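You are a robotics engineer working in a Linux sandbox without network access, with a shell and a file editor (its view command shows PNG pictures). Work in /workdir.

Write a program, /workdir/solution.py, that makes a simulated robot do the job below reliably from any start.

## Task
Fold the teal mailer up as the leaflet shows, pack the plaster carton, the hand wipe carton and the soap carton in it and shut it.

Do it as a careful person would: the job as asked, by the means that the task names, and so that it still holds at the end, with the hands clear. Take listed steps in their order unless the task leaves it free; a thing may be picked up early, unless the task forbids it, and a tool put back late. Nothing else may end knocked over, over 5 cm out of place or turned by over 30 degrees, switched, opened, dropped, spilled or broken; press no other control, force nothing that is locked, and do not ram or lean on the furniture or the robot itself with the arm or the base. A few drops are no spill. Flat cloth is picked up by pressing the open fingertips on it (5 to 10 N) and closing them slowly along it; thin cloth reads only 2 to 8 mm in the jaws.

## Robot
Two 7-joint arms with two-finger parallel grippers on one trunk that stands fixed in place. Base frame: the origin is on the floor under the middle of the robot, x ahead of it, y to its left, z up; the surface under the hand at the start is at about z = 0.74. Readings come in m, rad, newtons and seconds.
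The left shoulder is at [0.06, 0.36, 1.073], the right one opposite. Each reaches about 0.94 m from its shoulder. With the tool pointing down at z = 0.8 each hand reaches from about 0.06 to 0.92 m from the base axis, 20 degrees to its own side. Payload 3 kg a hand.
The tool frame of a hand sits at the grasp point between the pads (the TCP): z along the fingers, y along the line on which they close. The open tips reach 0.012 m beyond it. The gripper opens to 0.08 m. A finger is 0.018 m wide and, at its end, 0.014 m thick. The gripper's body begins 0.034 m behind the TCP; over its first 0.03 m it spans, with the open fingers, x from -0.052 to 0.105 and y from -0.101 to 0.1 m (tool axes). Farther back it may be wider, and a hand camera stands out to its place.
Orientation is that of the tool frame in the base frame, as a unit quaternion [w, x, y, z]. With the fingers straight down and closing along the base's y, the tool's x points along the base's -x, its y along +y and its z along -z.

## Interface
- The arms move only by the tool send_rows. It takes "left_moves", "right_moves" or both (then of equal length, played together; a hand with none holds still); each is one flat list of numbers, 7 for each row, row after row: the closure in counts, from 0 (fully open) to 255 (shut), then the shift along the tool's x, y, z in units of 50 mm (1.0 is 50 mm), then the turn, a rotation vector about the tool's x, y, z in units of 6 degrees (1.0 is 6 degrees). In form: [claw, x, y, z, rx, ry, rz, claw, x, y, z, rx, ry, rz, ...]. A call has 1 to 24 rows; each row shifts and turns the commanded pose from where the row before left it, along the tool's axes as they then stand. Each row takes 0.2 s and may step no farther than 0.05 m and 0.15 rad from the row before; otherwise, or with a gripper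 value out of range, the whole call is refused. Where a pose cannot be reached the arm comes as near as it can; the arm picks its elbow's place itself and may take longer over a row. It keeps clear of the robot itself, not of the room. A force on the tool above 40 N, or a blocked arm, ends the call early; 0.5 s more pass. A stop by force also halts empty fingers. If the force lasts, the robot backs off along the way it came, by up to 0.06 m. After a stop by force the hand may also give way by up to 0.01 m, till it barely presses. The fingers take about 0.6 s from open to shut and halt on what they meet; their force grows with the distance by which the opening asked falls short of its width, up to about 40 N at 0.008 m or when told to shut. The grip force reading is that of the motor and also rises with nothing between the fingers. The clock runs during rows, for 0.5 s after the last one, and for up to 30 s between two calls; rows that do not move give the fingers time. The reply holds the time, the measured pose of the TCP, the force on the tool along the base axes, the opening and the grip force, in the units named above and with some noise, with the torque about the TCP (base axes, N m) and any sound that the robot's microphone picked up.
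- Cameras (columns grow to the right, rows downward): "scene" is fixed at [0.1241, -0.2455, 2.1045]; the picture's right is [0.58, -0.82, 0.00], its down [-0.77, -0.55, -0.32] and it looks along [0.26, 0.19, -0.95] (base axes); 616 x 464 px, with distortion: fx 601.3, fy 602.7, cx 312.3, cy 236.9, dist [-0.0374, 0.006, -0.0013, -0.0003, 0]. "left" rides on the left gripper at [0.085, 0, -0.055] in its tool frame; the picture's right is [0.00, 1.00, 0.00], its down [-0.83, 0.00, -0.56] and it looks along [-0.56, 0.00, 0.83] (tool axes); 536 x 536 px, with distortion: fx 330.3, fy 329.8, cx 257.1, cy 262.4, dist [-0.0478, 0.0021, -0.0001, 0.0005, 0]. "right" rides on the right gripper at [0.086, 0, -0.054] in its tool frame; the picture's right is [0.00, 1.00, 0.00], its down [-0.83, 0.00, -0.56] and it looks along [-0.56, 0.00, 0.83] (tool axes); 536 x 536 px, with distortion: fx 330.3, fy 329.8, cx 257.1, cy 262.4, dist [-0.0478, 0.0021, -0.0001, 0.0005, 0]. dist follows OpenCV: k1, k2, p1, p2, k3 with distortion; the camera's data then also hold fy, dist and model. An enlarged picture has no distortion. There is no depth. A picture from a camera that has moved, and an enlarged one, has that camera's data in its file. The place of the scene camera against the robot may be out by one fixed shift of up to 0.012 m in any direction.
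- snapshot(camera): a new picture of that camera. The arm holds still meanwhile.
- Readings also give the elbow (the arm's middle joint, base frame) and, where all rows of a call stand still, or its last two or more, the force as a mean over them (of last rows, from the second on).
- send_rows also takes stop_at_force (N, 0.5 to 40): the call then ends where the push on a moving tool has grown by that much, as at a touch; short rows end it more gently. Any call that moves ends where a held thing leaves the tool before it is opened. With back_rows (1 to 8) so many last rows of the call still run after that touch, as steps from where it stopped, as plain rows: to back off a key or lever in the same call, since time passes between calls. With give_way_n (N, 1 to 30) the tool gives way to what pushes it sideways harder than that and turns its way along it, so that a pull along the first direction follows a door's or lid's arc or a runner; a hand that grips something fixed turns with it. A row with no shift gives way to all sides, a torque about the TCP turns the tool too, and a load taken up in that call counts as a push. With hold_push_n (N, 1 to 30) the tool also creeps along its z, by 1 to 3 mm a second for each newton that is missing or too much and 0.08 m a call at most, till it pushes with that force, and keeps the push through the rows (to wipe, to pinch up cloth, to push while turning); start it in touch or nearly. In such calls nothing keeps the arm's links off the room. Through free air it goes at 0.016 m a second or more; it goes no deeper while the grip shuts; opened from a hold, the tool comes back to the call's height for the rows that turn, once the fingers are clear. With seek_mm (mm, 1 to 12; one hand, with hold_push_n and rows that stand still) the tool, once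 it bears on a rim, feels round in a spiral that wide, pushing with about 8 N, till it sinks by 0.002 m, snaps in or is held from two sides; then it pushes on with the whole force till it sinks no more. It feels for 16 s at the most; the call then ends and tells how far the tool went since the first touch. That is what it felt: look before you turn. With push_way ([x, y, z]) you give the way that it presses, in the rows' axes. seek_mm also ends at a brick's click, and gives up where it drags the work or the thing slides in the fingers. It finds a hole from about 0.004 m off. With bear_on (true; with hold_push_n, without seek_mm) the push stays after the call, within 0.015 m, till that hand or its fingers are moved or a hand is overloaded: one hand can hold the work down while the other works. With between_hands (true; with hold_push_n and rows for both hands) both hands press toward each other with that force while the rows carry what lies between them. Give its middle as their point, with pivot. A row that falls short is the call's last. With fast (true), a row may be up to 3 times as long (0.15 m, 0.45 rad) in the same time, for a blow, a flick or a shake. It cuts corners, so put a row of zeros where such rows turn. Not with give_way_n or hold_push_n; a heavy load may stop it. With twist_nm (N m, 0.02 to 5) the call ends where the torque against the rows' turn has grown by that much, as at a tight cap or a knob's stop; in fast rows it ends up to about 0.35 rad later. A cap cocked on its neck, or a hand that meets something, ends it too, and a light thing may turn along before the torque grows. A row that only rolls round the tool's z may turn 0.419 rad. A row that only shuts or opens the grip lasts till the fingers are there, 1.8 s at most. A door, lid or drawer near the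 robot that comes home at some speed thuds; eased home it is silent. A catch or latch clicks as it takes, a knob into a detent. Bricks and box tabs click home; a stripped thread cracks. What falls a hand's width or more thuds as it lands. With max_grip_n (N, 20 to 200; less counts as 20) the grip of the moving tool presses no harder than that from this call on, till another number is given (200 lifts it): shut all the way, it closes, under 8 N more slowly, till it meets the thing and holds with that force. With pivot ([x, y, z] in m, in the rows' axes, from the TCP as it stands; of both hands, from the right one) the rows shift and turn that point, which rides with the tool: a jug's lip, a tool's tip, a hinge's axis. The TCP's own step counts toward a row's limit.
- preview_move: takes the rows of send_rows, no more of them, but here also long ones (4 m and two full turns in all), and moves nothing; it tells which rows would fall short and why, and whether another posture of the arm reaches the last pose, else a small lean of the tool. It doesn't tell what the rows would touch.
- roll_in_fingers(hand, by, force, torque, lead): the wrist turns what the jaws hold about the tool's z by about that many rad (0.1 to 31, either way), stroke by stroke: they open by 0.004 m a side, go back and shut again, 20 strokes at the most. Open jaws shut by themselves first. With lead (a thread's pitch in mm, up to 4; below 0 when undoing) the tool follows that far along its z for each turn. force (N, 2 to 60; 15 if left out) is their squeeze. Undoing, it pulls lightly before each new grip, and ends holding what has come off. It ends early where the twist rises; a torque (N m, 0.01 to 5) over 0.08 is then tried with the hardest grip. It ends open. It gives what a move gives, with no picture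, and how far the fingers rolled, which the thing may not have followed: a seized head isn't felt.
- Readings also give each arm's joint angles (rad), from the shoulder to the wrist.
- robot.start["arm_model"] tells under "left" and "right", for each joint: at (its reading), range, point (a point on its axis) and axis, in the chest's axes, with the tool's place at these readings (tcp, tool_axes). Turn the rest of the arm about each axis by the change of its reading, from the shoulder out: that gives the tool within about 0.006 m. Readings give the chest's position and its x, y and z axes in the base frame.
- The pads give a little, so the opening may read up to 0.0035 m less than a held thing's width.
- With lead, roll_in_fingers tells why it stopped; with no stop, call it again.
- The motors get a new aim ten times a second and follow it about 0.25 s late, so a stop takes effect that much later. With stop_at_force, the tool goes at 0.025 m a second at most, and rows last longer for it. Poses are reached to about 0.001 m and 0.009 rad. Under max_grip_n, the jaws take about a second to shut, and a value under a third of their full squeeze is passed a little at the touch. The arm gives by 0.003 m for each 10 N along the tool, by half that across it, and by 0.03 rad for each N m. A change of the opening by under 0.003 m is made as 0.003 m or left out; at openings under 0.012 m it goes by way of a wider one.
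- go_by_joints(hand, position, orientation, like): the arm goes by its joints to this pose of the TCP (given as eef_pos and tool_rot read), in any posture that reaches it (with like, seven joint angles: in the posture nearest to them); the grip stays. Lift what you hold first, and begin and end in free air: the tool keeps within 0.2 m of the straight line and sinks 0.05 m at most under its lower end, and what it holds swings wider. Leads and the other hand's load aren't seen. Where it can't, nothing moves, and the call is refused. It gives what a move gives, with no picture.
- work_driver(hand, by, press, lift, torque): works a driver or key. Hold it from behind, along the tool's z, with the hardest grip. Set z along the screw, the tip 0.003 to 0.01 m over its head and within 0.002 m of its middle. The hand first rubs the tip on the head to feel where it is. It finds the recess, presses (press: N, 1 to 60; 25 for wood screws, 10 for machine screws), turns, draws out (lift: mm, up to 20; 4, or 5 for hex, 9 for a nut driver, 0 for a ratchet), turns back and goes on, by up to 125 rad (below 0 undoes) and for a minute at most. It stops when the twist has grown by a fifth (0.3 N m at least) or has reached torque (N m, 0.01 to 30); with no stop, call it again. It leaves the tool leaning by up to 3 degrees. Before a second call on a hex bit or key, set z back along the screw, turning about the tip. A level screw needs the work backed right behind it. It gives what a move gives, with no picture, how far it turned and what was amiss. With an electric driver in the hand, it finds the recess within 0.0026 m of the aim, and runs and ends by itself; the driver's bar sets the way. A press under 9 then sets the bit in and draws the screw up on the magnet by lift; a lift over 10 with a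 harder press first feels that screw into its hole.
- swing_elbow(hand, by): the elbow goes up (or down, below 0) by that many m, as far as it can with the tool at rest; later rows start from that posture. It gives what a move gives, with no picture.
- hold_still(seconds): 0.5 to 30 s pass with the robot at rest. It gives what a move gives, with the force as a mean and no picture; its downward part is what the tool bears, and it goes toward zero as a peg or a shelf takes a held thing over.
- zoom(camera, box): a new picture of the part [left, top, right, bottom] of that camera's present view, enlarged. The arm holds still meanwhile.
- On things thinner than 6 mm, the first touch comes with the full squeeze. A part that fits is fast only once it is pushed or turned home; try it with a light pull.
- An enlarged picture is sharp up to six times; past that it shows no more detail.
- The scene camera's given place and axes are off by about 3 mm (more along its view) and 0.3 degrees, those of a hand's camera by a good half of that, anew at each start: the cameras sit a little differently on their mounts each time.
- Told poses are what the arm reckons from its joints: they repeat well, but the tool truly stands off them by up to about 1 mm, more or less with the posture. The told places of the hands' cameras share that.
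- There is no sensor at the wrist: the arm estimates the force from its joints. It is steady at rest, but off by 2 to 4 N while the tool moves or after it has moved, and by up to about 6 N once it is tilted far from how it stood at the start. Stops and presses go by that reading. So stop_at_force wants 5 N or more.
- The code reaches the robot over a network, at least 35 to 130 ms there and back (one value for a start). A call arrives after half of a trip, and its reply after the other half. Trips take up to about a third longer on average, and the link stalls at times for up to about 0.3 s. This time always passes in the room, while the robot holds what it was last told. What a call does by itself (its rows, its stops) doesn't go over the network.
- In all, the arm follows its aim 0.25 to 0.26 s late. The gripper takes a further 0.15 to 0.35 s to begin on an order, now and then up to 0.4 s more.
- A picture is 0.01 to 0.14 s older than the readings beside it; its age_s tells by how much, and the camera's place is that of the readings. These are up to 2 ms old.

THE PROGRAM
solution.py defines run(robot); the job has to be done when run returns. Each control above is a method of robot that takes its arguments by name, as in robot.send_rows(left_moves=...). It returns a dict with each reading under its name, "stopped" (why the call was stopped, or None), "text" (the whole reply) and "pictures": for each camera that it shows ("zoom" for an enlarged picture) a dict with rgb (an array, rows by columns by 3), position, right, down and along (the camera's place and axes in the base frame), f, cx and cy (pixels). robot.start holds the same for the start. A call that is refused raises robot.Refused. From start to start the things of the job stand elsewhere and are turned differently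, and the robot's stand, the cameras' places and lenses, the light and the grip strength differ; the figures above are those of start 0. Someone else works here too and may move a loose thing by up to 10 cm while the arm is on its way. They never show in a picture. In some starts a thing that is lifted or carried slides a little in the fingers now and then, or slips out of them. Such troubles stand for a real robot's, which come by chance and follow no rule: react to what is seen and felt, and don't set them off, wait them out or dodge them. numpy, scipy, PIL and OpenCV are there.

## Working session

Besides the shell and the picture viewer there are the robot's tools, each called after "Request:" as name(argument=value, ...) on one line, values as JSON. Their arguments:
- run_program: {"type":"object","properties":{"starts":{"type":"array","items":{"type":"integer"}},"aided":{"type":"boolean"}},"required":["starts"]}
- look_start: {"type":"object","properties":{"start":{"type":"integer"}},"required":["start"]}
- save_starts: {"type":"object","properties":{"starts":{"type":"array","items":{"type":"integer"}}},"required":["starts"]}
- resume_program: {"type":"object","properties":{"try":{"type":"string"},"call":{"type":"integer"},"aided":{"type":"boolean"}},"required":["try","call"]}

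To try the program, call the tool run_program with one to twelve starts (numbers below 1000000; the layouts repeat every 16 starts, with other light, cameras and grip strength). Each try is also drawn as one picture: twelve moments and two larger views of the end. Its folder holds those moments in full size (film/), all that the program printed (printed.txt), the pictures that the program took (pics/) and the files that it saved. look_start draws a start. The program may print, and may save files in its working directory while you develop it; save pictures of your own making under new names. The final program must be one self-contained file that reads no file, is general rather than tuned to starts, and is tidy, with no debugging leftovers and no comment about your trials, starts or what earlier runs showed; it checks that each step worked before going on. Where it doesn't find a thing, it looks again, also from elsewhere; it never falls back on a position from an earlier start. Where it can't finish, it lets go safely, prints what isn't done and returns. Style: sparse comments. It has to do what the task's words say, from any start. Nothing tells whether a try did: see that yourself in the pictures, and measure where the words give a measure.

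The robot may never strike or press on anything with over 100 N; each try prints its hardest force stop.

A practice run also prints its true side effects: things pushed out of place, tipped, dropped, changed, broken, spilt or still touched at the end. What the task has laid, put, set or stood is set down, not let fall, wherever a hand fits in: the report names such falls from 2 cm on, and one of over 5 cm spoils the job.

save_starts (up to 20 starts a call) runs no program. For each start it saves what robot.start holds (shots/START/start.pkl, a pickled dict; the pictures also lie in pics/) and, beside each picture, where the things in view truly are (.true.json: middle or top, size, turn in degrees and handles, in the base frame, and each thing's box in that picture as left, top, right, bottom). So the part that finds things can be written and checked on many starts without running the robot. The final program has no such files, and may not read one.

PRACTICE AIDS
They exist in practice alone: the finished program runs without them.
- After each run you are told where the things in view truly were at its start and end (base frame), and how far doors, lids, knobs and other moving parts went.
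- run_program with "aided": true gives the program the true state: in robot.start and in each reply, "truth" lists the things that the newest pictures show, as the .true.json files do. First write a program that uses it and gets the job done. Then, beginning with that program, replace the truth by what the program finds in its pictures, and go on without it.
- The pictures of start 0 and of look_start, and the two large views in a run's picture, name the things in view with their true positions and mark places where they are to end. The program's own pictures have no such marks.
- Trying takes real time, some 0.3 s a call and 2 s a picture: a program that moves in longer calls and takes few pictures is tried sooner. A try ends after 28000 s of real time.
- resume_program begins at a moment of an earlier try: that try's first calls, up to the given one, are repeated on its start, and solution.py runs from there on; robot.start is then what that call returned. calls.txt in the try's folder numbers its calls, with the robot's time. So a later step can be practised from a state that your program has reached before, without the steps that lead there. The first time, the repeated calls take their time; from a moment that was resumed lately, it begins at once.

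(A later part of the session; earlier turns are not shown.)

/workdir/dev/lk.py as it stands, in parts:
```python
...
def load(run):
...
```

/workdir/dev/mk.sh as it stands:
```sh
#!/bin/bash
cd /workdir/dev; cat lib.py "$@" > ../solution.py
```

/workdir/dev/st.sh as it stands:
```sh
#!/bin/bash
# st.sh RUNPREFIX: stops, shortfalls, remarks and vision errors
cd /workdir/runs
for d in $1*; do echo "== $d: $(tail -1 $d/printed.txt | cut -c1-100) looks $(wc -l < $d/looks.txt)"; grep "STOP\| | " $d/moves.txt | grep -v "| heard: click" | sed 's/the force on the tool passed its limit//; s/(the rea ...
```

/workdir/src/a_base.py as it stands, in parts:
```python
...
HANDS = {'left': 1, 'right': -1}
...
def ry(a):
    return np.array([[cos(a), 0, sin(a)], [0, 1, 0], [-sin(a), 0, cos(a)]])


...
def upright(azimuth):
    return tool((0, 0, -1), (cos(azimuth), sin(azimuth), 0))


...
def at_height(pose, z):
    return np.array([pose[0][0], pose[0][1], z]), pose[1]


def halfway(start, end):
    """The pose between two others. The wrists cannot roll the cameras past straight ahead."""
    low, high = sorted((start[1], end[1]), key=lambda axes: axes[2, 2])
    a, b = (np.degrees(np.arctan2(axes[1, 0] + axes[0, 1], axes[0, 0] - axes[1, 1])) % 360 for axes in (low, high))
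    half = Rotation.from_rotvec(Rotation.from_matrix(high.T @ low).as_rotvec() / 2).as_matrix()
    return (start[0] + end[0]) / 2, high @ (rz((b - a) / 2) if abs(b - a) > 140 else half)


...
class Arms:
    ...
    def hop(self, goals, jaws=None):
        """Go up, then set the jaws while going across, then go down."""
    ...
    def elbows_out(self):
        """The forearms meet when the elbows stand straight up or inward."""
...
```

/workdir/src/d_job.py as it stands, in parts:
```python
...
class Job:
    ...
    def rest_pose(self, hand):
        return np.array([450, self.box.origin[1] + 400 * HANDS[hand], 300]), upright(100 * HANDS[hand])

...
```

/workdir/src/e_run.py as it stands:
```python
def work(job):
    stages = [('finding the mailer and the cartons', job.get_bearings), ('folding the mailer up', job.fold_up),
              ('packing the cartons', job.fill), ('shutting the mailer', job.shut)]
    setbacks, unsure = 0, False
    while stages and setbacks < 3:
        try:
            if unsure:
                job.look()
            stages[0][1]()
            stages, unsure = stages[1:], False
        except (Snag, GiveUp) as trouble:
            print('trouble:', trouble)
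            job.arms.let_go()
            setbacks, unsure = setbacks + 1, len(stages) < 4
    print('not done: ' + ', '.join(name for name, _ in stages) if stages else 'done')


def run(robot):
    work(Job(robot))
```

```bash
cd /workdir/runs
W=330 ../dev/st.sh 081 | head -9; for r in 081_start1 081_start4 081_start10; do echo $r $(grep "lock_side" $r/moves.txt | awk '{ if ($0 ~ /click/) printf "CLICK(%s) ", $3; else if ($0 ~ /o26/ && $0 ~ /e(7|8|9)\./) printf "." ; else if ($0 ~ /o76/) printf "x" }'); done; grep "shut_lid\|tip_lid" 081_start1/moves.txt | cut -c1-170; tail -3 081_start1/looks.txt
```

```text
== 081_start1: done looks 23
342 t710 carry:1116 l[-34 -82  43] e2.3 F[2 0 1] o3 B=88 M[-77 -35] 65 t1 | the left wrist leant on something, up to 4 N
look@138 t293 (530 -109 -89.8) B=67 lo=-5 li=11 q0.93 4s ERR [-1. -0.] 0.0 lo-5
look@155 t337 (531 -109 -89.7) rfe=87 rbe=85 ri=3 q0.93 3s ERR [-1.1 -0.2] 0.0 lo-5
look@173 t382 (531 -109 -89.7) ri=9 lfe=85 lbe=84 q0.93 4s ERR [-1.  -0.2] 0.1 lo-5
== 081_start10: done looks 22
look@374 t723 (509 -33 -20.1) L=91 T=96 q0.90 1s ERR [ 1.1 -0.8] 0.3 T+7
== 081_start4: not done: packing the cartons, shutting the mailer looks 29
252 t512 pick:891 l[-402  -78  302] e2.1 F[-1 -1 -1] o80 r[ 250 -202  166] e36.3 F[2 1 2] o80  M[ 0 -2] 0 t0 | right hand out of reach, : row 22 (row 22: the arm would meet the robot's body; short by 0.035 m and 0.0 rad
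081_start1 CLICK(lock_side:1201) CLICK(lock_side:1200) .
081_start4 CLICK(lock_side:1200) .CLICK(lock_side:1200) .
081_start10 CLICK(lock_side:1201) CLICK(lock_side:1200) .
349 t721 tip_lid:1256 l[  0  91 215] e1.2 F[1 0 1] o0 r[  83 -397  300] e0.8 F[-1 -1  0] o0  M[ 0 -1] -0 t0
350 t727 tip_lid:1257 l[  1 -47 134] e0.8 F[ 2 -1  3] o0 T=49 L=57 B=91 M[0 0] -0 t0
351 t728 tip_lid:1257 l[  0 -47 134] e0.9 F[ 1 -1  3] o0  M[0 0] -0 t0
352 t729 tip_lid:1258 l[  1  35 193] e1.0 F[ 1 -1  0] o0 T=47 L=30 M[0 2] 0 t0
357 t737 shut_lid:1268 l[ 14 100 135] e1.3 F[ 1 -1  2] o0 r[  83 -398  300] e1.0 F[-1  1  1] o0  M[ 0 -1] -0 t0
358 t738 shut_lid:1269 l[14 86 34] e1.1 F[ 1 -1  1] o0  M[ 0 -1] 0 t0
359 t739 shut_lid:1270 l[13 77 34] e0.9 F[ 1 -1  1] o0  M[ 0 -1] 0 t0
360 t743 shut_lid:1272 l[13 77 34] e1.1 F[ 2 -1  1] o0 r[ -1 -12 221] e1.8 F[1 2 1] o42  M[ 0 -1] 0 t0
361 t748 shut_lid:1276 l[13 78 34] e2.0 F[1 2 2] o0 r[  0 -31 111] e2.9 F[ 1 -4  4] o42 T=108 L=59 M[1 4] 1 t0
362 t750 shut_lid:1276 l[13 77 34] e1.1 F[1 1 2] o0 r[  0 -39  94] e3.1 F[ 0 -1  7] o42 T=102 L=66 F=89 M[1 3] 1 t0
363 t750 shut_lid:1278 l[13 77 34] e1.2 F[1 1 2] o0 r[  0 -39  91] e3.3 F[ 0 -2  6] o42 L=68 M[1 3] 1 t0
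364 t753 shut_lid:1279 l[13 77 34] e1.2 F[1 0 1] o0 r[ -1 -53  83] e2.3 F[-1  1  2] o72  M[1 2] 1 t0
365 t754 shut_lid:1280 l[13 77 34] e1.1 F[ 1 -1  1] o0 r[ -1 -64  66] e1.5 F[-1  1  3] o72 T=95 L=84 M[ 0 -2] 1 t0
366 t756 shut_lid:1281 l[13 77 34] e1.1 F[ 1 -1  1] o0 r[ -1 -64  59] e2.1 F[-2  1  2] o72 T=90 L=90 M[ 0 -2] 1 t0
367 t762 shut_lid:1282 l[13 77 34] e1.1 F[ 1 -1  1] o0 r[ -1 -64  59] e2.1 F[-2  1  2] o72  M[ 0 -2] 1 t0
368 t764 shut_lid:1283 l[13 96 45] e1.6 F[1 1 0] o0 r[ -1 -74 110] e1.5 F[-1  1  0] o72  M[ 0 -2] 1 t0
look@348 t717 (513 -30 -20.9) L=-5 T=48 q0.90 2s ERR [-0.1  1.3] 0.0 
look@356 t732 (514 -27 -21.0) L=32 q0.91 1s ERR [-0.   0.9] -0.2 
look@372 t769 (515 -28 -19.9) L=91 T=90 q0.93 1s ERR [0.7 0.4] 0.0 
```

```bash
cd /workdir; python3 - <<'E'
import json,glob
for s in range(16):
    T={}
    for f in glob.glob('shots/%d/**/*.true.json'%s,recursive=True):
        d=json.load(open(f)); d=d if isinstance(d,list) else d.get('things',d)
        for t in d: T[t['name']]=t
    print(s,' '.join('%s(%.0f,%.0f,%.0f)'%(n[:4],1000*T[n]['centre'][0],1000*T[n]['centre'][1],T[n]['yaw']%180 if 'carton' in n else T[n]['yaw']) for n in ('teal mailer','plaster carton','hand wipe carton','soap carton') if n in T))
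E
python3 dev/res.py 081_start4 251
cat > src/x_exp.py <<'E'
def EXP(job, spy):
    A = job.arms
    job.hop({h: job.rest_pose(h) for h in HANDS}, 80); A.elbows_out()
    def pv(hand, poses):
        (p, axes), numbers = A.told[hand], []
        for q, goal in poses:
            turn = Rotation.from_matrix(axes.T @ goal).as_rotvec(degrees=True)
            numbers += [0, *(axes.T @ (q - p) / 50), *(turn / 6)]; p, axes = q, goal
        r = spy.r.preview_move(**{hand + '_moves': [float(n) for n in numbers]})
        return r
    first = True
    for x in (335, 300):
        for az, lean in ((128, 0), (128, 15), (128, -15), (308, 0), (308, 15), (308, -15), (180, 0), (180, 15), (90, 0), (270, 0), (225, 0)):
            R = upright(az) @ ry(lean); top = np.array([x, -358, 270.]), R
            r = pv('right', [halfway(A.told['right'], top), top, at_height(top, 130), at_height(top, 85), at_height(top, 20)])
            if first: print({k: v for k, v in r.items() if k != 'pictures'}); first = False
            print(x, az, lean, R[:, 2], r['text'].replace('\n', ' ')[:130])
E
src/mk.sh a_base.py b_vision.py c_poses.py d_job.py e_run.py r_state.py x_exp.py z_dev.py
```

```text
0 teal(519,-82,75) plas(383,-421,111) hand(496,-496,161) soap(415,149,72)
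1 teal(543,-48,116) plas(426,-449,155) hand(558,-341,172) soap(393,213,38)
2 teal(531,-167,8) plas(410,-396,125) hand(604,-377,76) soap(355,201,92)
3 teal(466,-84,-95) plas(374,-377,118) hand(607,-408,44) soap(610,153,78)
4 teal(492,-251,-71) plas(437,-510,39) hand(335,-358,128) soap(343,65,94)
5 teal(537,24,-98) plas(382,-226,66) hand(523,-311,34) soap(386,250,134)
6 teal(467,-154,28) plas(400,-401,119) hand(525,-401,96) soap(497,302,35)
7 teal(449,-73,-60) plas(388,-347,136) hand(627,-317,137) soap(631,228,107)
8 teal(533,-64,48) plas(389,-408,109) hand(491,-402,108) soap(397,225,8)
9 teal(554,95,179) plas(367,-261,172) hand(590,-272,105) soap(418,295,47)
10 teal(510,30,-59) plas(722,-198,27) hand(451,-237,123) soap(539,354,22)
11 teal(522,83,-87) plas(392,-173,56) hand(565,-211,16) soap(399,323,144)
12 teal(569,90,-17) plas(465,-186,169) hand(658,-238,128) soap(441,366,22)
13 teal(502,-188,-4) plas(440,-409,51) hand(551,-380,146) soap(475,255,84)
14 teal(499,3,-126) plas(698,-302,31) hand(509,-393,152) soap(516,302,88)
15 teal(655,27,85) plas(376,-290,101) hand(555,-274,48) soap(409,231,110)
[250, 251] [534.4144671246758, -107.8429121752927, -89.02628684851946]
```

Request:
resume_program(try="081_start4", call=11, aided=true)

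```text
start 4: the program ran to its end; ended at 23 s after 23 calls; force stops 0; side effects: none; picture: runs/082_start4/film.png
truly, at the start (base frame, m): teal mailer middle [0.492, -0.251, 0.741], turned -71.0 degrees; plaster carton middle [0.437, -0.51, 0.748], turned -141.0 degrees; teal mailer inside top [0.496, -0.25, 0.743], turned -71.0 degrees; hand wipe carton middle [0.335, -0.358, 0.748], turned 128.0 degrees; soap carton middle [0.343, 0.065, 0.748], turned 94.0 degrees; teal mailer left back ear middle [0.534, -0.106, 0.741], turned to 0.0 degrees (shut 90.0, open 0.0); teal mailer left lid wing middle [0.622, -0.09, 0.741], turned to 0.0 degrees (shut 90.0, open 0.0); teal mailer left outer wall middle [0.45, -0.128, 0.741], turned to -0.0 degrees (shut 90.0, open 0.0); teal mailer left wall top middle [0.44, -0.098, 0.741], turned to 0.0 degrees (shut 90.0, open 0.0); teal mailer left inner wall middle [0.429, -0.068, 0.741], turned to 0.0 degrees (shut 90.0, open 0.0); teal mailer back wall middle [0.576, -0.223, 0.741], turned to -0.0 degrees (shut 90.0, open 0.0); teal mailer lid middle [0.657, -0.195, 0.741], turned to -0.0 degrees (shut 90.0, open 0.0); teal mailer left front ear middle [0.37, -0.163, 0.741], turned to -0.0 degrees (shut 90.0, open 0.0); teal mailer tuck flap middle [0.736, -0.168, 0.741], turned to -0.0 degrees (shut 90.0, open 0.0); teal mailer front wall middle [0.409, -0.28, 0.741], turned to 0.0 degrees (shut 90.0, open 0.0); teal mailer right back ear middle [0.614, -0.34, 0.741], turned to 0.0 degrees (shut 90.0, open 0.0)
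truly, at the end (base frame, m): teal mailer middle [0.492, -0.251, 0.741], turned -71.0 degrees; plaster carton middle [0.437, -0.51, 0.748], turned -141.0 degrees; teal mailer inside top [0.496, -0.25, 0.743], turned -71.0 degrees; hand wipe carton middle [0.335, -0.358, 0.748], turned 128.0 degrees; soap carton middle [0.343, 0.065, 0.748], turned 94.0 degrees; folded staff t-shirt middle [0.489, 0.438, 0.769], turned -89.0 degrees; teal mailer right front ear middle [0.45, -0.396, 0.741], turned to -0.0 degrees (shut 90.0, open 0.0); teal mailer right inner wall middle [0.555, -0.435, 0.741], turned to 0.0 degrees (shut 90.0, open 0.0); teal mailer right wall top middle [0.545, -0.405, 0.741], turned to 0.0 degrees (shut 90.0, open 0.0); folded staff t-shirt middle [0.496, 0.441, 0.749], turned -91.0 degrees; teal mailer right outer wall middle [0.534, -0.374, 0.741], turned to -0.0 degrees (shut 90.0, open 0.0); teal mailer front wall middle [0.409, -0.28, 0.741], turned to 0.0 degrees (shut 90.0, open 0.0); teal mailer right back ear middle [0.614, -0.34, 0.741], turned to 0.0 degrees (shut 90.0, open 0.0); teal mailer back wall middle [0.576, -0.223, 0.741], turned to -0.0 degrees (shut 90.0, open 0.0); teal mailer right lid wing middle [0.694, -0.299, 0.741], turned to 0.0 degrees (shut 90.0, open 0.0)
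truly, parts that move: teal mailer left back ear turns from 90 (shut) to 0 (open) degrees: 0 at the start, 0 to 0 on the way, 0 at the end; teal mailer left lid wing turns from 90 (shut) to 0 (open) degrees: 0 at the start, 0 to 0 on the way, 0 at the end; teal mailer left outer wall turns from 90 (shut) to 0 (open) degrees: -0 at the start, -0 to -0 on the way, -0 at the end; teal mailer left wall top turns from 90 (shut) to 0 (open) degrees: 0 at the start, 0 to 0 on the way, 0 at the end; teal mailer left inner wall turns from 90 (shut) to 0 (open) degrees: 0 at the start, 0 to 0 on the way, 0 at the end; teal mailer back wall turns from 90 (shut) to 0 (open) degrees: -0 at the start, -0 to -0 on the way, -0 at the end; teal mailer lid turns from 90 (shut) to 0 (open) degrees: -0 at the start, -0 to -0 on the way, -0 at the end; teal mailer left front ear turns from 90 (shut) to 0 (open) degrees: -0 at the start, -0 to -0 on the way, -0 at the end
tur
335 308 15 [ 0.2 -0.2 -1. ] right hand would fall short: row 3, 4, 5 (row 3: the arm would meet the robot's body; short by 0.128 m and 0.0 rad; another postur
335 308 -15 [-0.2  0.2 -1. ] every row is in reach
335 180 0 [ 0.  0. -1.] right hand would fall short: row 3, 4, 5 (row 3: the arm would meet the robot's body; short by 0.035 m and 0.0 rad; another postur
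335 180 15 [-0.3  0.  -1. ] every row is in reach
335 90 0 [ 0.  0. -1.] right hand would fall short: row 3, 4, 5 (row 3: joint 4, 7 at its end (1 is at the shoulder); short by 0.059 m and 0.0 rad; anoth
335 270 0 [ 0.  0. -1.] right hand would fall short: row 3, 4, 5 (row 3: the arm would meet the robot's body; short by 0.035 m and 0.0 rad; another postur
335 225 0 [ 0.  0. -1.] right hand would fall short: row 3, 4, 5 (row 3: the arm would meet the robot's body; short by 0.035 m and 0.0 rad; another postur
300 128 0 [ 0.  0. -1.] right hand would fall short: row 3, 4, 5 (row 3: the arm would meet the robot's body; short by 0.102 m and 0.0 rad; another postur
300 128 15 [-0.2  0.2 -1. ] right hand would fall short: row 3, 4, 5 (row 3: the arm would meet the robot's body; short by 0.036 m and 0.0 rad; another postur
300 128 -15 [ 0.2 -0.2 -1. ] right hand would fall short: row 3, 4, 5 (row 3: the arm would meet the robot's body; short by 0.14 m and 0.0 rad; another posture
300 308 0 [ 0.  0. -1.] right hand would fall short: row 3, 4, 5 (row 3: the arm would meet the robot's body; short by 0.104 m and 0.0 rad; another postur
300 308 15 [ 0.2 -0.2 -1. ] right hand would fall short: row 3, 4, 5 (row 3: the arm would meet the robot's body; short by 0.14 m and 0.0 rad; another posture
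300 308 -15 [-0.2  0.2 -1. ] right hand would fall short: row 3, 4, 5 (row 3: the arm would meet the robot's body; short by 0.047 m and 0.0 rad; another postur
300 180 0 [ 0.  0. -1.] right hand would fall short: row 3, 4, 5 (row 3: the arm would meet the robot's body; short by 0.102 m and 0.0 rad; another postur
300 180 15 [-0.3  0.  -1. ] every row is in reach
300 90 0 [ 0.  0. -1.] right hand would fall short: row 3, 4, 5 (row 3: joint 4, 7 at its end (1 is at the shoulder); short by 0.128 m and 0.0 rad; anoth
300 270 0 [ 0.  0. -1.] right hand would fall short: row 3, 4, 5 (row 3: the arm would meet the robot's body; short by 0.105 m and 0.0 rad; another postur
300 225 0 [ 0.  0. -1.] right hand would fall short: row 3, 4, 5 (row 3: the arm would meet the robot's body; short by 0.102 m and 0.0 rad; another postur
```

```bash
cd /workdir; head -6 runs/082_start4/printed.txt | cut -c1-700; python3 - <<'E'
import pickle,numpy as np
M=pickle.load(open('shots/4/start.pkl','rb'))['arm_model']
print(np.round(M['right']['range'],2).tolist())
E
```

```text
{'stopped': None, 'text': "right hand would fall short: row 3, 4, 5 (row 3: the arm would meet the robot's body; short by 0.037 m and 0.0 rad; another posture of the arm reaches the last pose)", 'right hand would fall short': "row 3, 4, 5 (row 3: the arm would meet the robot's body; short by 0.037 m and 0.0 rad; another posture of the arm reaches the last pose)", 'truth': [{'name': 'teal mailer', 'centre': [0.492, -0.251, 0.741], 'size': [0.201, 0.118, 0.003], 'yaw': -71.0, 'tilt': 0, 'foot_top_z': [0.74, 0.743]}, {'name': 'plaster carton', 'centre': [0.437, -0.51, 0.748], 'size': [0.09, 0.046, 0.017], 'yaw': -141.0, 'tilt': 0, 'foot_top_z': [0.74, 0.757]}, {'name': 'teal mailer inside', 'to
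335 128 0 [ 0.  0. -1.] right hand would fall short: row 3, 4, 5 (row 3: the arm would meet the robot's body; short by 0.037 m and 0.0 rad; another postur
335 128 15 [-0.2  0.2 -1. ] every row is in reach
335 128 -15 [ 0.2 -0.2 -1. ] right hand would fall short: row 3, 4, 5 (row 3: the arm would meet the robot's body; short by 0.106 m and 0.0 rad; another postur
335 308 0 [ 0.  0. -1.] right hand would fall short: row 3, 4, 5 (row 3: the arm would meet the robot's body; short by 0.035 m and 0.0 rad; another postur
335 308 15 [ 0.2 -0.2 -1. ] right hand would fall short: row 3, 4, 5 (row 3: the arm would meet the robot's body; short by 0.128 m and 0.0 rad; another postur
[[-2.86, 2.86], [-1.73, 1.73], [-2.86, 2.86], [0.1, 3.04], [-2.86, 2.86], [-0.58, 3.12], [-3.65, 2.08]]
```

```bash
cd /workdir; ls; ls src dev; wc -l src/*; cat src/mk.sh dev/b.sh
```

```text
data
dev
pics
runs
shots
solution.py
src
start0
tmp
tools_montage.py
dev:
arm.py
b.sh
cal.py
cf.py
ch.py
d1.py
d2.py
d3.py
dg.py
dry.py
dry2.py
e1.py
e10.py
e11.py
e12.py
e13.py
e14.py
e15.py
e16.py
e17.py
e18.py
e19.py
e2.py
e20.py
e21.py
e22.py
e23.py
e24.py
e25.py
e26.py
e27.py
e28.py
e3.py
e4.py
e5.py
e6.py
e7.py
e8.py
e9.py
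ear2.py
ed.py
ev.py
geo.py
lay.py
lib.py
lk.py
mk.sh
ops.py
ops2.py
ops3.py
ops4.py
ov.py
p.sh
pk.py
pk2.py
rect.py
res.py
show.py
st.sh
te.py
vt.py
wk.py

src:
a_base.py
b_vision.py
c_poses.py
d_job.py
e_run.py
mk.sh
r_state.py
s1.py
x_exp.py
z_dev.py
  241 src/a_base.py
  380 src/b_vision.py
  141 src/c_poses.py
  557 src/d_job.py
   19 src/e_run.py
    5 src/mk.sh
    1 src/r_state.py
   14 src/s1.py
   17 src/x_exp.py
   71 src/z_dev.py
 1446 total
#!/bin/bash
cd /workdir/src; python3 - "$@" <<'PY'
import sys
open('../solution.py', 'w').write('\n\n'.join(open(f).read().strip('\n') + '\n' for f in sys.argv[1:]))
PY
src/mk.sh a_base.py b_vision.py c_poses.py d_job.py e_run.py r_state.py z_dev.py
```

```bash
cd /workdir; cat src/a_base.py
```

```text
"""Fold the teal mailer up, pack the three cartons in it and shut it.

Lengths are in mm and angles in degrees; heights count from the table. The mailer's frame has
its origin under the middle of its floor, x along the box and y toward the lid. Side +1 or -1
is the one at +x or -x.
"""
import cv2
import numpy as np
from scipy.optimize import least_squares
from scipy.spatial.transform import Rotation

TABLE = np.array([0.0, 0.0, 740.0])
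HANDS = {'left': 1, 'right': -1}
TIP = np.array([9.0, 14.0, 12.3])  # half sizes of the shut fingertips and their reach past the TCP
TRAVEL = 270.0
ELBOW_OUT = [-1.5, 0.8, 1.8, 2.4, -0.9, 1.05, 0.9]


class Snag(Exception):
    """A move did not go as planned; the step may be tried again."""


class GiveUp(Exception):
    """A step cannot be finished."""


def sin(a):
    return np.sin(np.radians(a))


def cos(a):
    return np.cos(np.radians(a))


def wrap(a, period=360):
    return (a + period / 2) % period - period / 2


def rx(a):
    return np.array([[1, 0, 0], [0, cos(a), -sin(a)], [0, sin(a), cos(a)]])


def ry(a):
    return np.array([[cos(a), 0, sin(a)], [0, 1, 0], [-sin(a), 0, cos(a)]])


def rz(a):
    return np.array([[cos(a), -sin(a), 0], [sin(a), cos(a), 0], [0, 0, 1]])


def tool(along, camera):
    """Tool axes with the fingers along one direction and the camera toward another."""
    z = np.array(along, float) / np.linalg.norm(along)
    x = np.array(camera, float) - z * np.dot(camera, z)
    x /= np.linalg.norm(x)
    return np.column_stack([x, np.cross(z, x), z])


def upright(azimuth):
    return tool((0, 0, -1), (cos(azimuth), sin(azimuth), 0))


def raised(pose, by):
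    return pose[0] + [0, 0, by], pose[1]


def at_height(pose, z):
    return np.array([pose[0][0], pose[0][1], z]), pose[1]


def halfway(start, end):
    """The pose between two others. The wrists cannot roll the cameras past straight ahead."""
    low, high = sorted((start[1], end[1]), key=lambda axes: axes[2, 2])
    a, b = (np.degrees(np.arctan2(axes[1, 0] + axes[0, 1], axes[0, 0] - axes[1, 1])) % 360 for axes in (low, high))
    half = Rotation.from_rotvec(Rotation.from_matrix(high.T @ low).as_rotvec() / 2).as_matrix()
    return (start[0] + end[0]) / 2, high @ (rz((b - a) / 2) if abs(b - a) > 140 else half)


class Frame:
    """A place and heading on the table."""

    def __init__(self, x, y, yaw):
        self.origin, self.yaw, self.axes = np.array([x, y, 0.0]), float(yaw), rz(yaw)

    def point(self, p):
        return self.origin + np.asarray(p, float) @ self.axes.T

    def local(self, p):
        return (np.asarray(p, float) - self.origin) @ self.axes

    def pose(self, p, axes):
        return self.point(p), self.axes @ axes

    def sub(self, x, y, turn=0):
        return Frame(*self.point((x, y, 0))[:2], self.yaw + turn)

    def toward(self, other, part):
        xy = self.origin + part * (other.origin - self.origin)
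        return Frame(xy[0], xy[1], self.yaw + part * wrap(other.yaw - self.yaw))


class Arms:
    """Moves the hands along lists of poses and keeps track of what they were told."""

    def __init__(self, robot):
        self.robot, self.reply, self.clicked = robot, robot.start, False
        self.told = {hand: self.pose(hand) for hand in HANDS}
        self.jaws = {hand: self.opening(hand) for hand in HANDS}

    def pose(self, hand):
        w, x, y, z = self.reply[hand + '_tool_rot']
        return 1000 * np.array(self.reply[hand + '_eef_pos']) - TABLE, Rotation.from_quat([x, y, z, w]).as_matrix()

    def force(self, hand):
        return np.array(self.reply[hand + '_contact_force'])

    def opening(self, hand):
        return 1000 * self.reply[hand + '_opening']

    def call(self, control, **arguments):
        try:
            self.reply = control(**arguments)
        except self.robot.Refused as refusal:
            raise Snag(str(refusal))
        self.clicked |= any('heard' in line and 'click' in line for line in self.reply['text'].splitlines())

    def dwell(self, seconds):
        self.call(self.robot.hold_still, seconds=seconds)

    def rows(self, ways, step):
        """Cut the hands' ways into rows, so that they pass their poses together."""
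        ways = {hand: [self.told[hand]] + ([way] if isinstance(way, tuple) else way) for hand, way in ways.items()}
        rows = {hand: [] for hand in ways}
        for leg in range(1, max(map(len, ways.values()))):
            legs = {}
            for hand, way in ways.items():
                (p, axes), (q, goal) = way[min(leg, len(way)) - 1], way[min(leg, len(way) - 1)]
                legs[hand] = p, axes, q - p, Rotation.from_matrix(axes.T @ goal).as_rotvec()
            n = int(max(max(np.linalg.norm(shift) / step, np.linalg.norm(turn) / 0.14)
                        for _, _, shift, turn in legs.values()) - 1e-6) + 1
            for hand, (p, axes, shift, turn) in legs.items():
                rows[hand] += [(p + shift * k / n, axes @ Rotation.from_rotvec(turn * k / n).as_matrix())
                               for k in range(1, n + 1)]
        return rows

    def send(self, ways, **options):
        for hand, way in ways.items():
            (p, axes), numbers = self.told[hand], []
            for q, goal in way:
                turn = Rotation.from_matrix(axes.T @ goal).as_rotvec(degrees=True)
                numbers += [np.clip(255 * (1 - self.jaws[hand] / 80), 0, 255), *(axes.T @ (q - p) / 50), *(turn / 6)]
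                p, axes = q, goal
            options[hand + '_moves'] = [float(n) for n in numbers]
        self.call(self.robot.send_rows, **options)
        self.told.update({hand: way[-1] for hand, way in ways.items()})
        why = self.reply['stopped']
        short = [hand for hand in ways if hand + ' hand out of reach' in self.reply['text']]
        for hand in HANDS:
            if hand in ways and (short or why) or why and 'limit' in why:
                self.told[hand] = self.pose(hand)
        if short:
            raise Snag('the %s hand fell short' % short[0])
        return why

    def move(self, ways, step=45, jaws=None, wait=0, retries=3, **options):
        """Play a pose or a list of poses for each hand in ways, taking up again after a force stop."""
        ways = self.rows(ways, step)
        for hand, way in ways.items():
            way += way[-1:] * wait
            length = len(way)
            if jaws is not None:
                self.jaws[hand] = jaws[hand] if isinstance(jaws, dict) else jaws
        row = 0
        while row < length:
            idle = {hand: pose for hand, pose in self.told.items() if hand not in ways}
            why = self.send({hand: way[row:row + 24] for hand, way in ways.items()}, **options)
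            if not why:
                row += 24
                continue
            retries -= 1
            if 'limit' not in why or retries < 0:
                raise Snag(why)
            row = max(0, row + int(why.split('row ')[1].split()[0]) - 3)
            for hand, pose in idle.items():
                if np.linalg.norm(pose[0] - self.told[hand][0]) > 2:
                    self.move({hand: pose}, step=1.5, retries=retries)
            self.move({hand: way[row] for hand, way in ways.items()}, step=3, retries=retries)

    def hop(self, goals, jaws=None):
        """Go up, then set the jaws while going across, then go down."""
        if any(self.told[hand][0][2] < TRAVEL - 1 for hand in goals):
            self.move({hand: at_height(self.told[hand], max(TRAVEL, self.told[hand][0][2])) for hand in goals})
        for hand in goals:
            if np.linalg.norm(self.told[hand][0] - self.pose(hand)[0]) > 2.5:
                self.told[hand] = self.pose(hand)
        tops = {hand: at_height(goal, max(TRAVEL, goal[0][2])) for hand, goal in goals.items()}
        self.move({hand: [halfway(self.told[hand], top), top, goals[hand]] for hand, top in tops.items()}, jaws=jaws)

    def unfold(self, hand, pose):
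        """Reach a pose by the joints, with the elbow out to the side."""
        x, y, z, w = Rotation.from_matrix(pose[1]).as_quat().tolist()
        self.call(self.robot.go_by_joints, hand=hand, position=((pose[0] + TABLE) / 1000).tolist(),
                  orientation=[w, x, y, z], like=ELBOW_OUT)
        self.told[hand] = self.pose(hand) if self.reply['stopped'] else pose

    def elbow(self, hand):
        """How far the elbow stands out to its side and up, from the line between shoulder and wrist."""
        p, axes = self.pose(hand)
        shoulder = np.array([60, 360 * HANDS[hand], 1073]) - TABLE
        up, across, _ = tool(p - 207 * axes[:, 2] - shoulder, (0, 0, 1)).T
        elbow = 1000 * np.array(self.reply[hand + '_elbow']) - TABLE - shoulder
        return -HANDS[hand] * elbow @ across, elbow @ up, up[2]

    def elbows_out(self):
        """The forearms meet when the elbows stand straight up or inward."""
        for hand in HANDS:
            out, up, upright_part = self.elbow(hand)
            if out < 0.15 * up:
                pose = self.told[hand]
                top = at_height(pose, max(TRAVEL + 30, pose[0][2]))
                self.move({hand: top})
                self.unfold(hand, top)
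                self.move({hand: pose})
            elif out < 0.73 * up:
                sink = upright_part * (up - np.hypot(out, up) * cos(50))
                self.call(self.robot.swing_elbow, hand=hand, by=-float(sink) / 1000)

    def let_go(self):
        """Open what is pinched, draw each hand back along its fingers and lift it."""
        for hand in HANDS:
            if self.told[hand][0][2] > TRAVEL - 20:
                continue
            try:
                self.dwell(1)
                if self.opening(hand) > 1.5:
                    self.move({hand: self.told[hand]}, jaws=min(80, self.opening(hand) + 24), wait=3)
                p, axes = self.told[hand]
                back = p - 110 * axes[:, 2], axes
                self.move({hand: [back, at_height(back, max(TRAVEL, back[0][2]))]}, step=15)
            except Snag as snag:
                print('while letting go:', snag)
```

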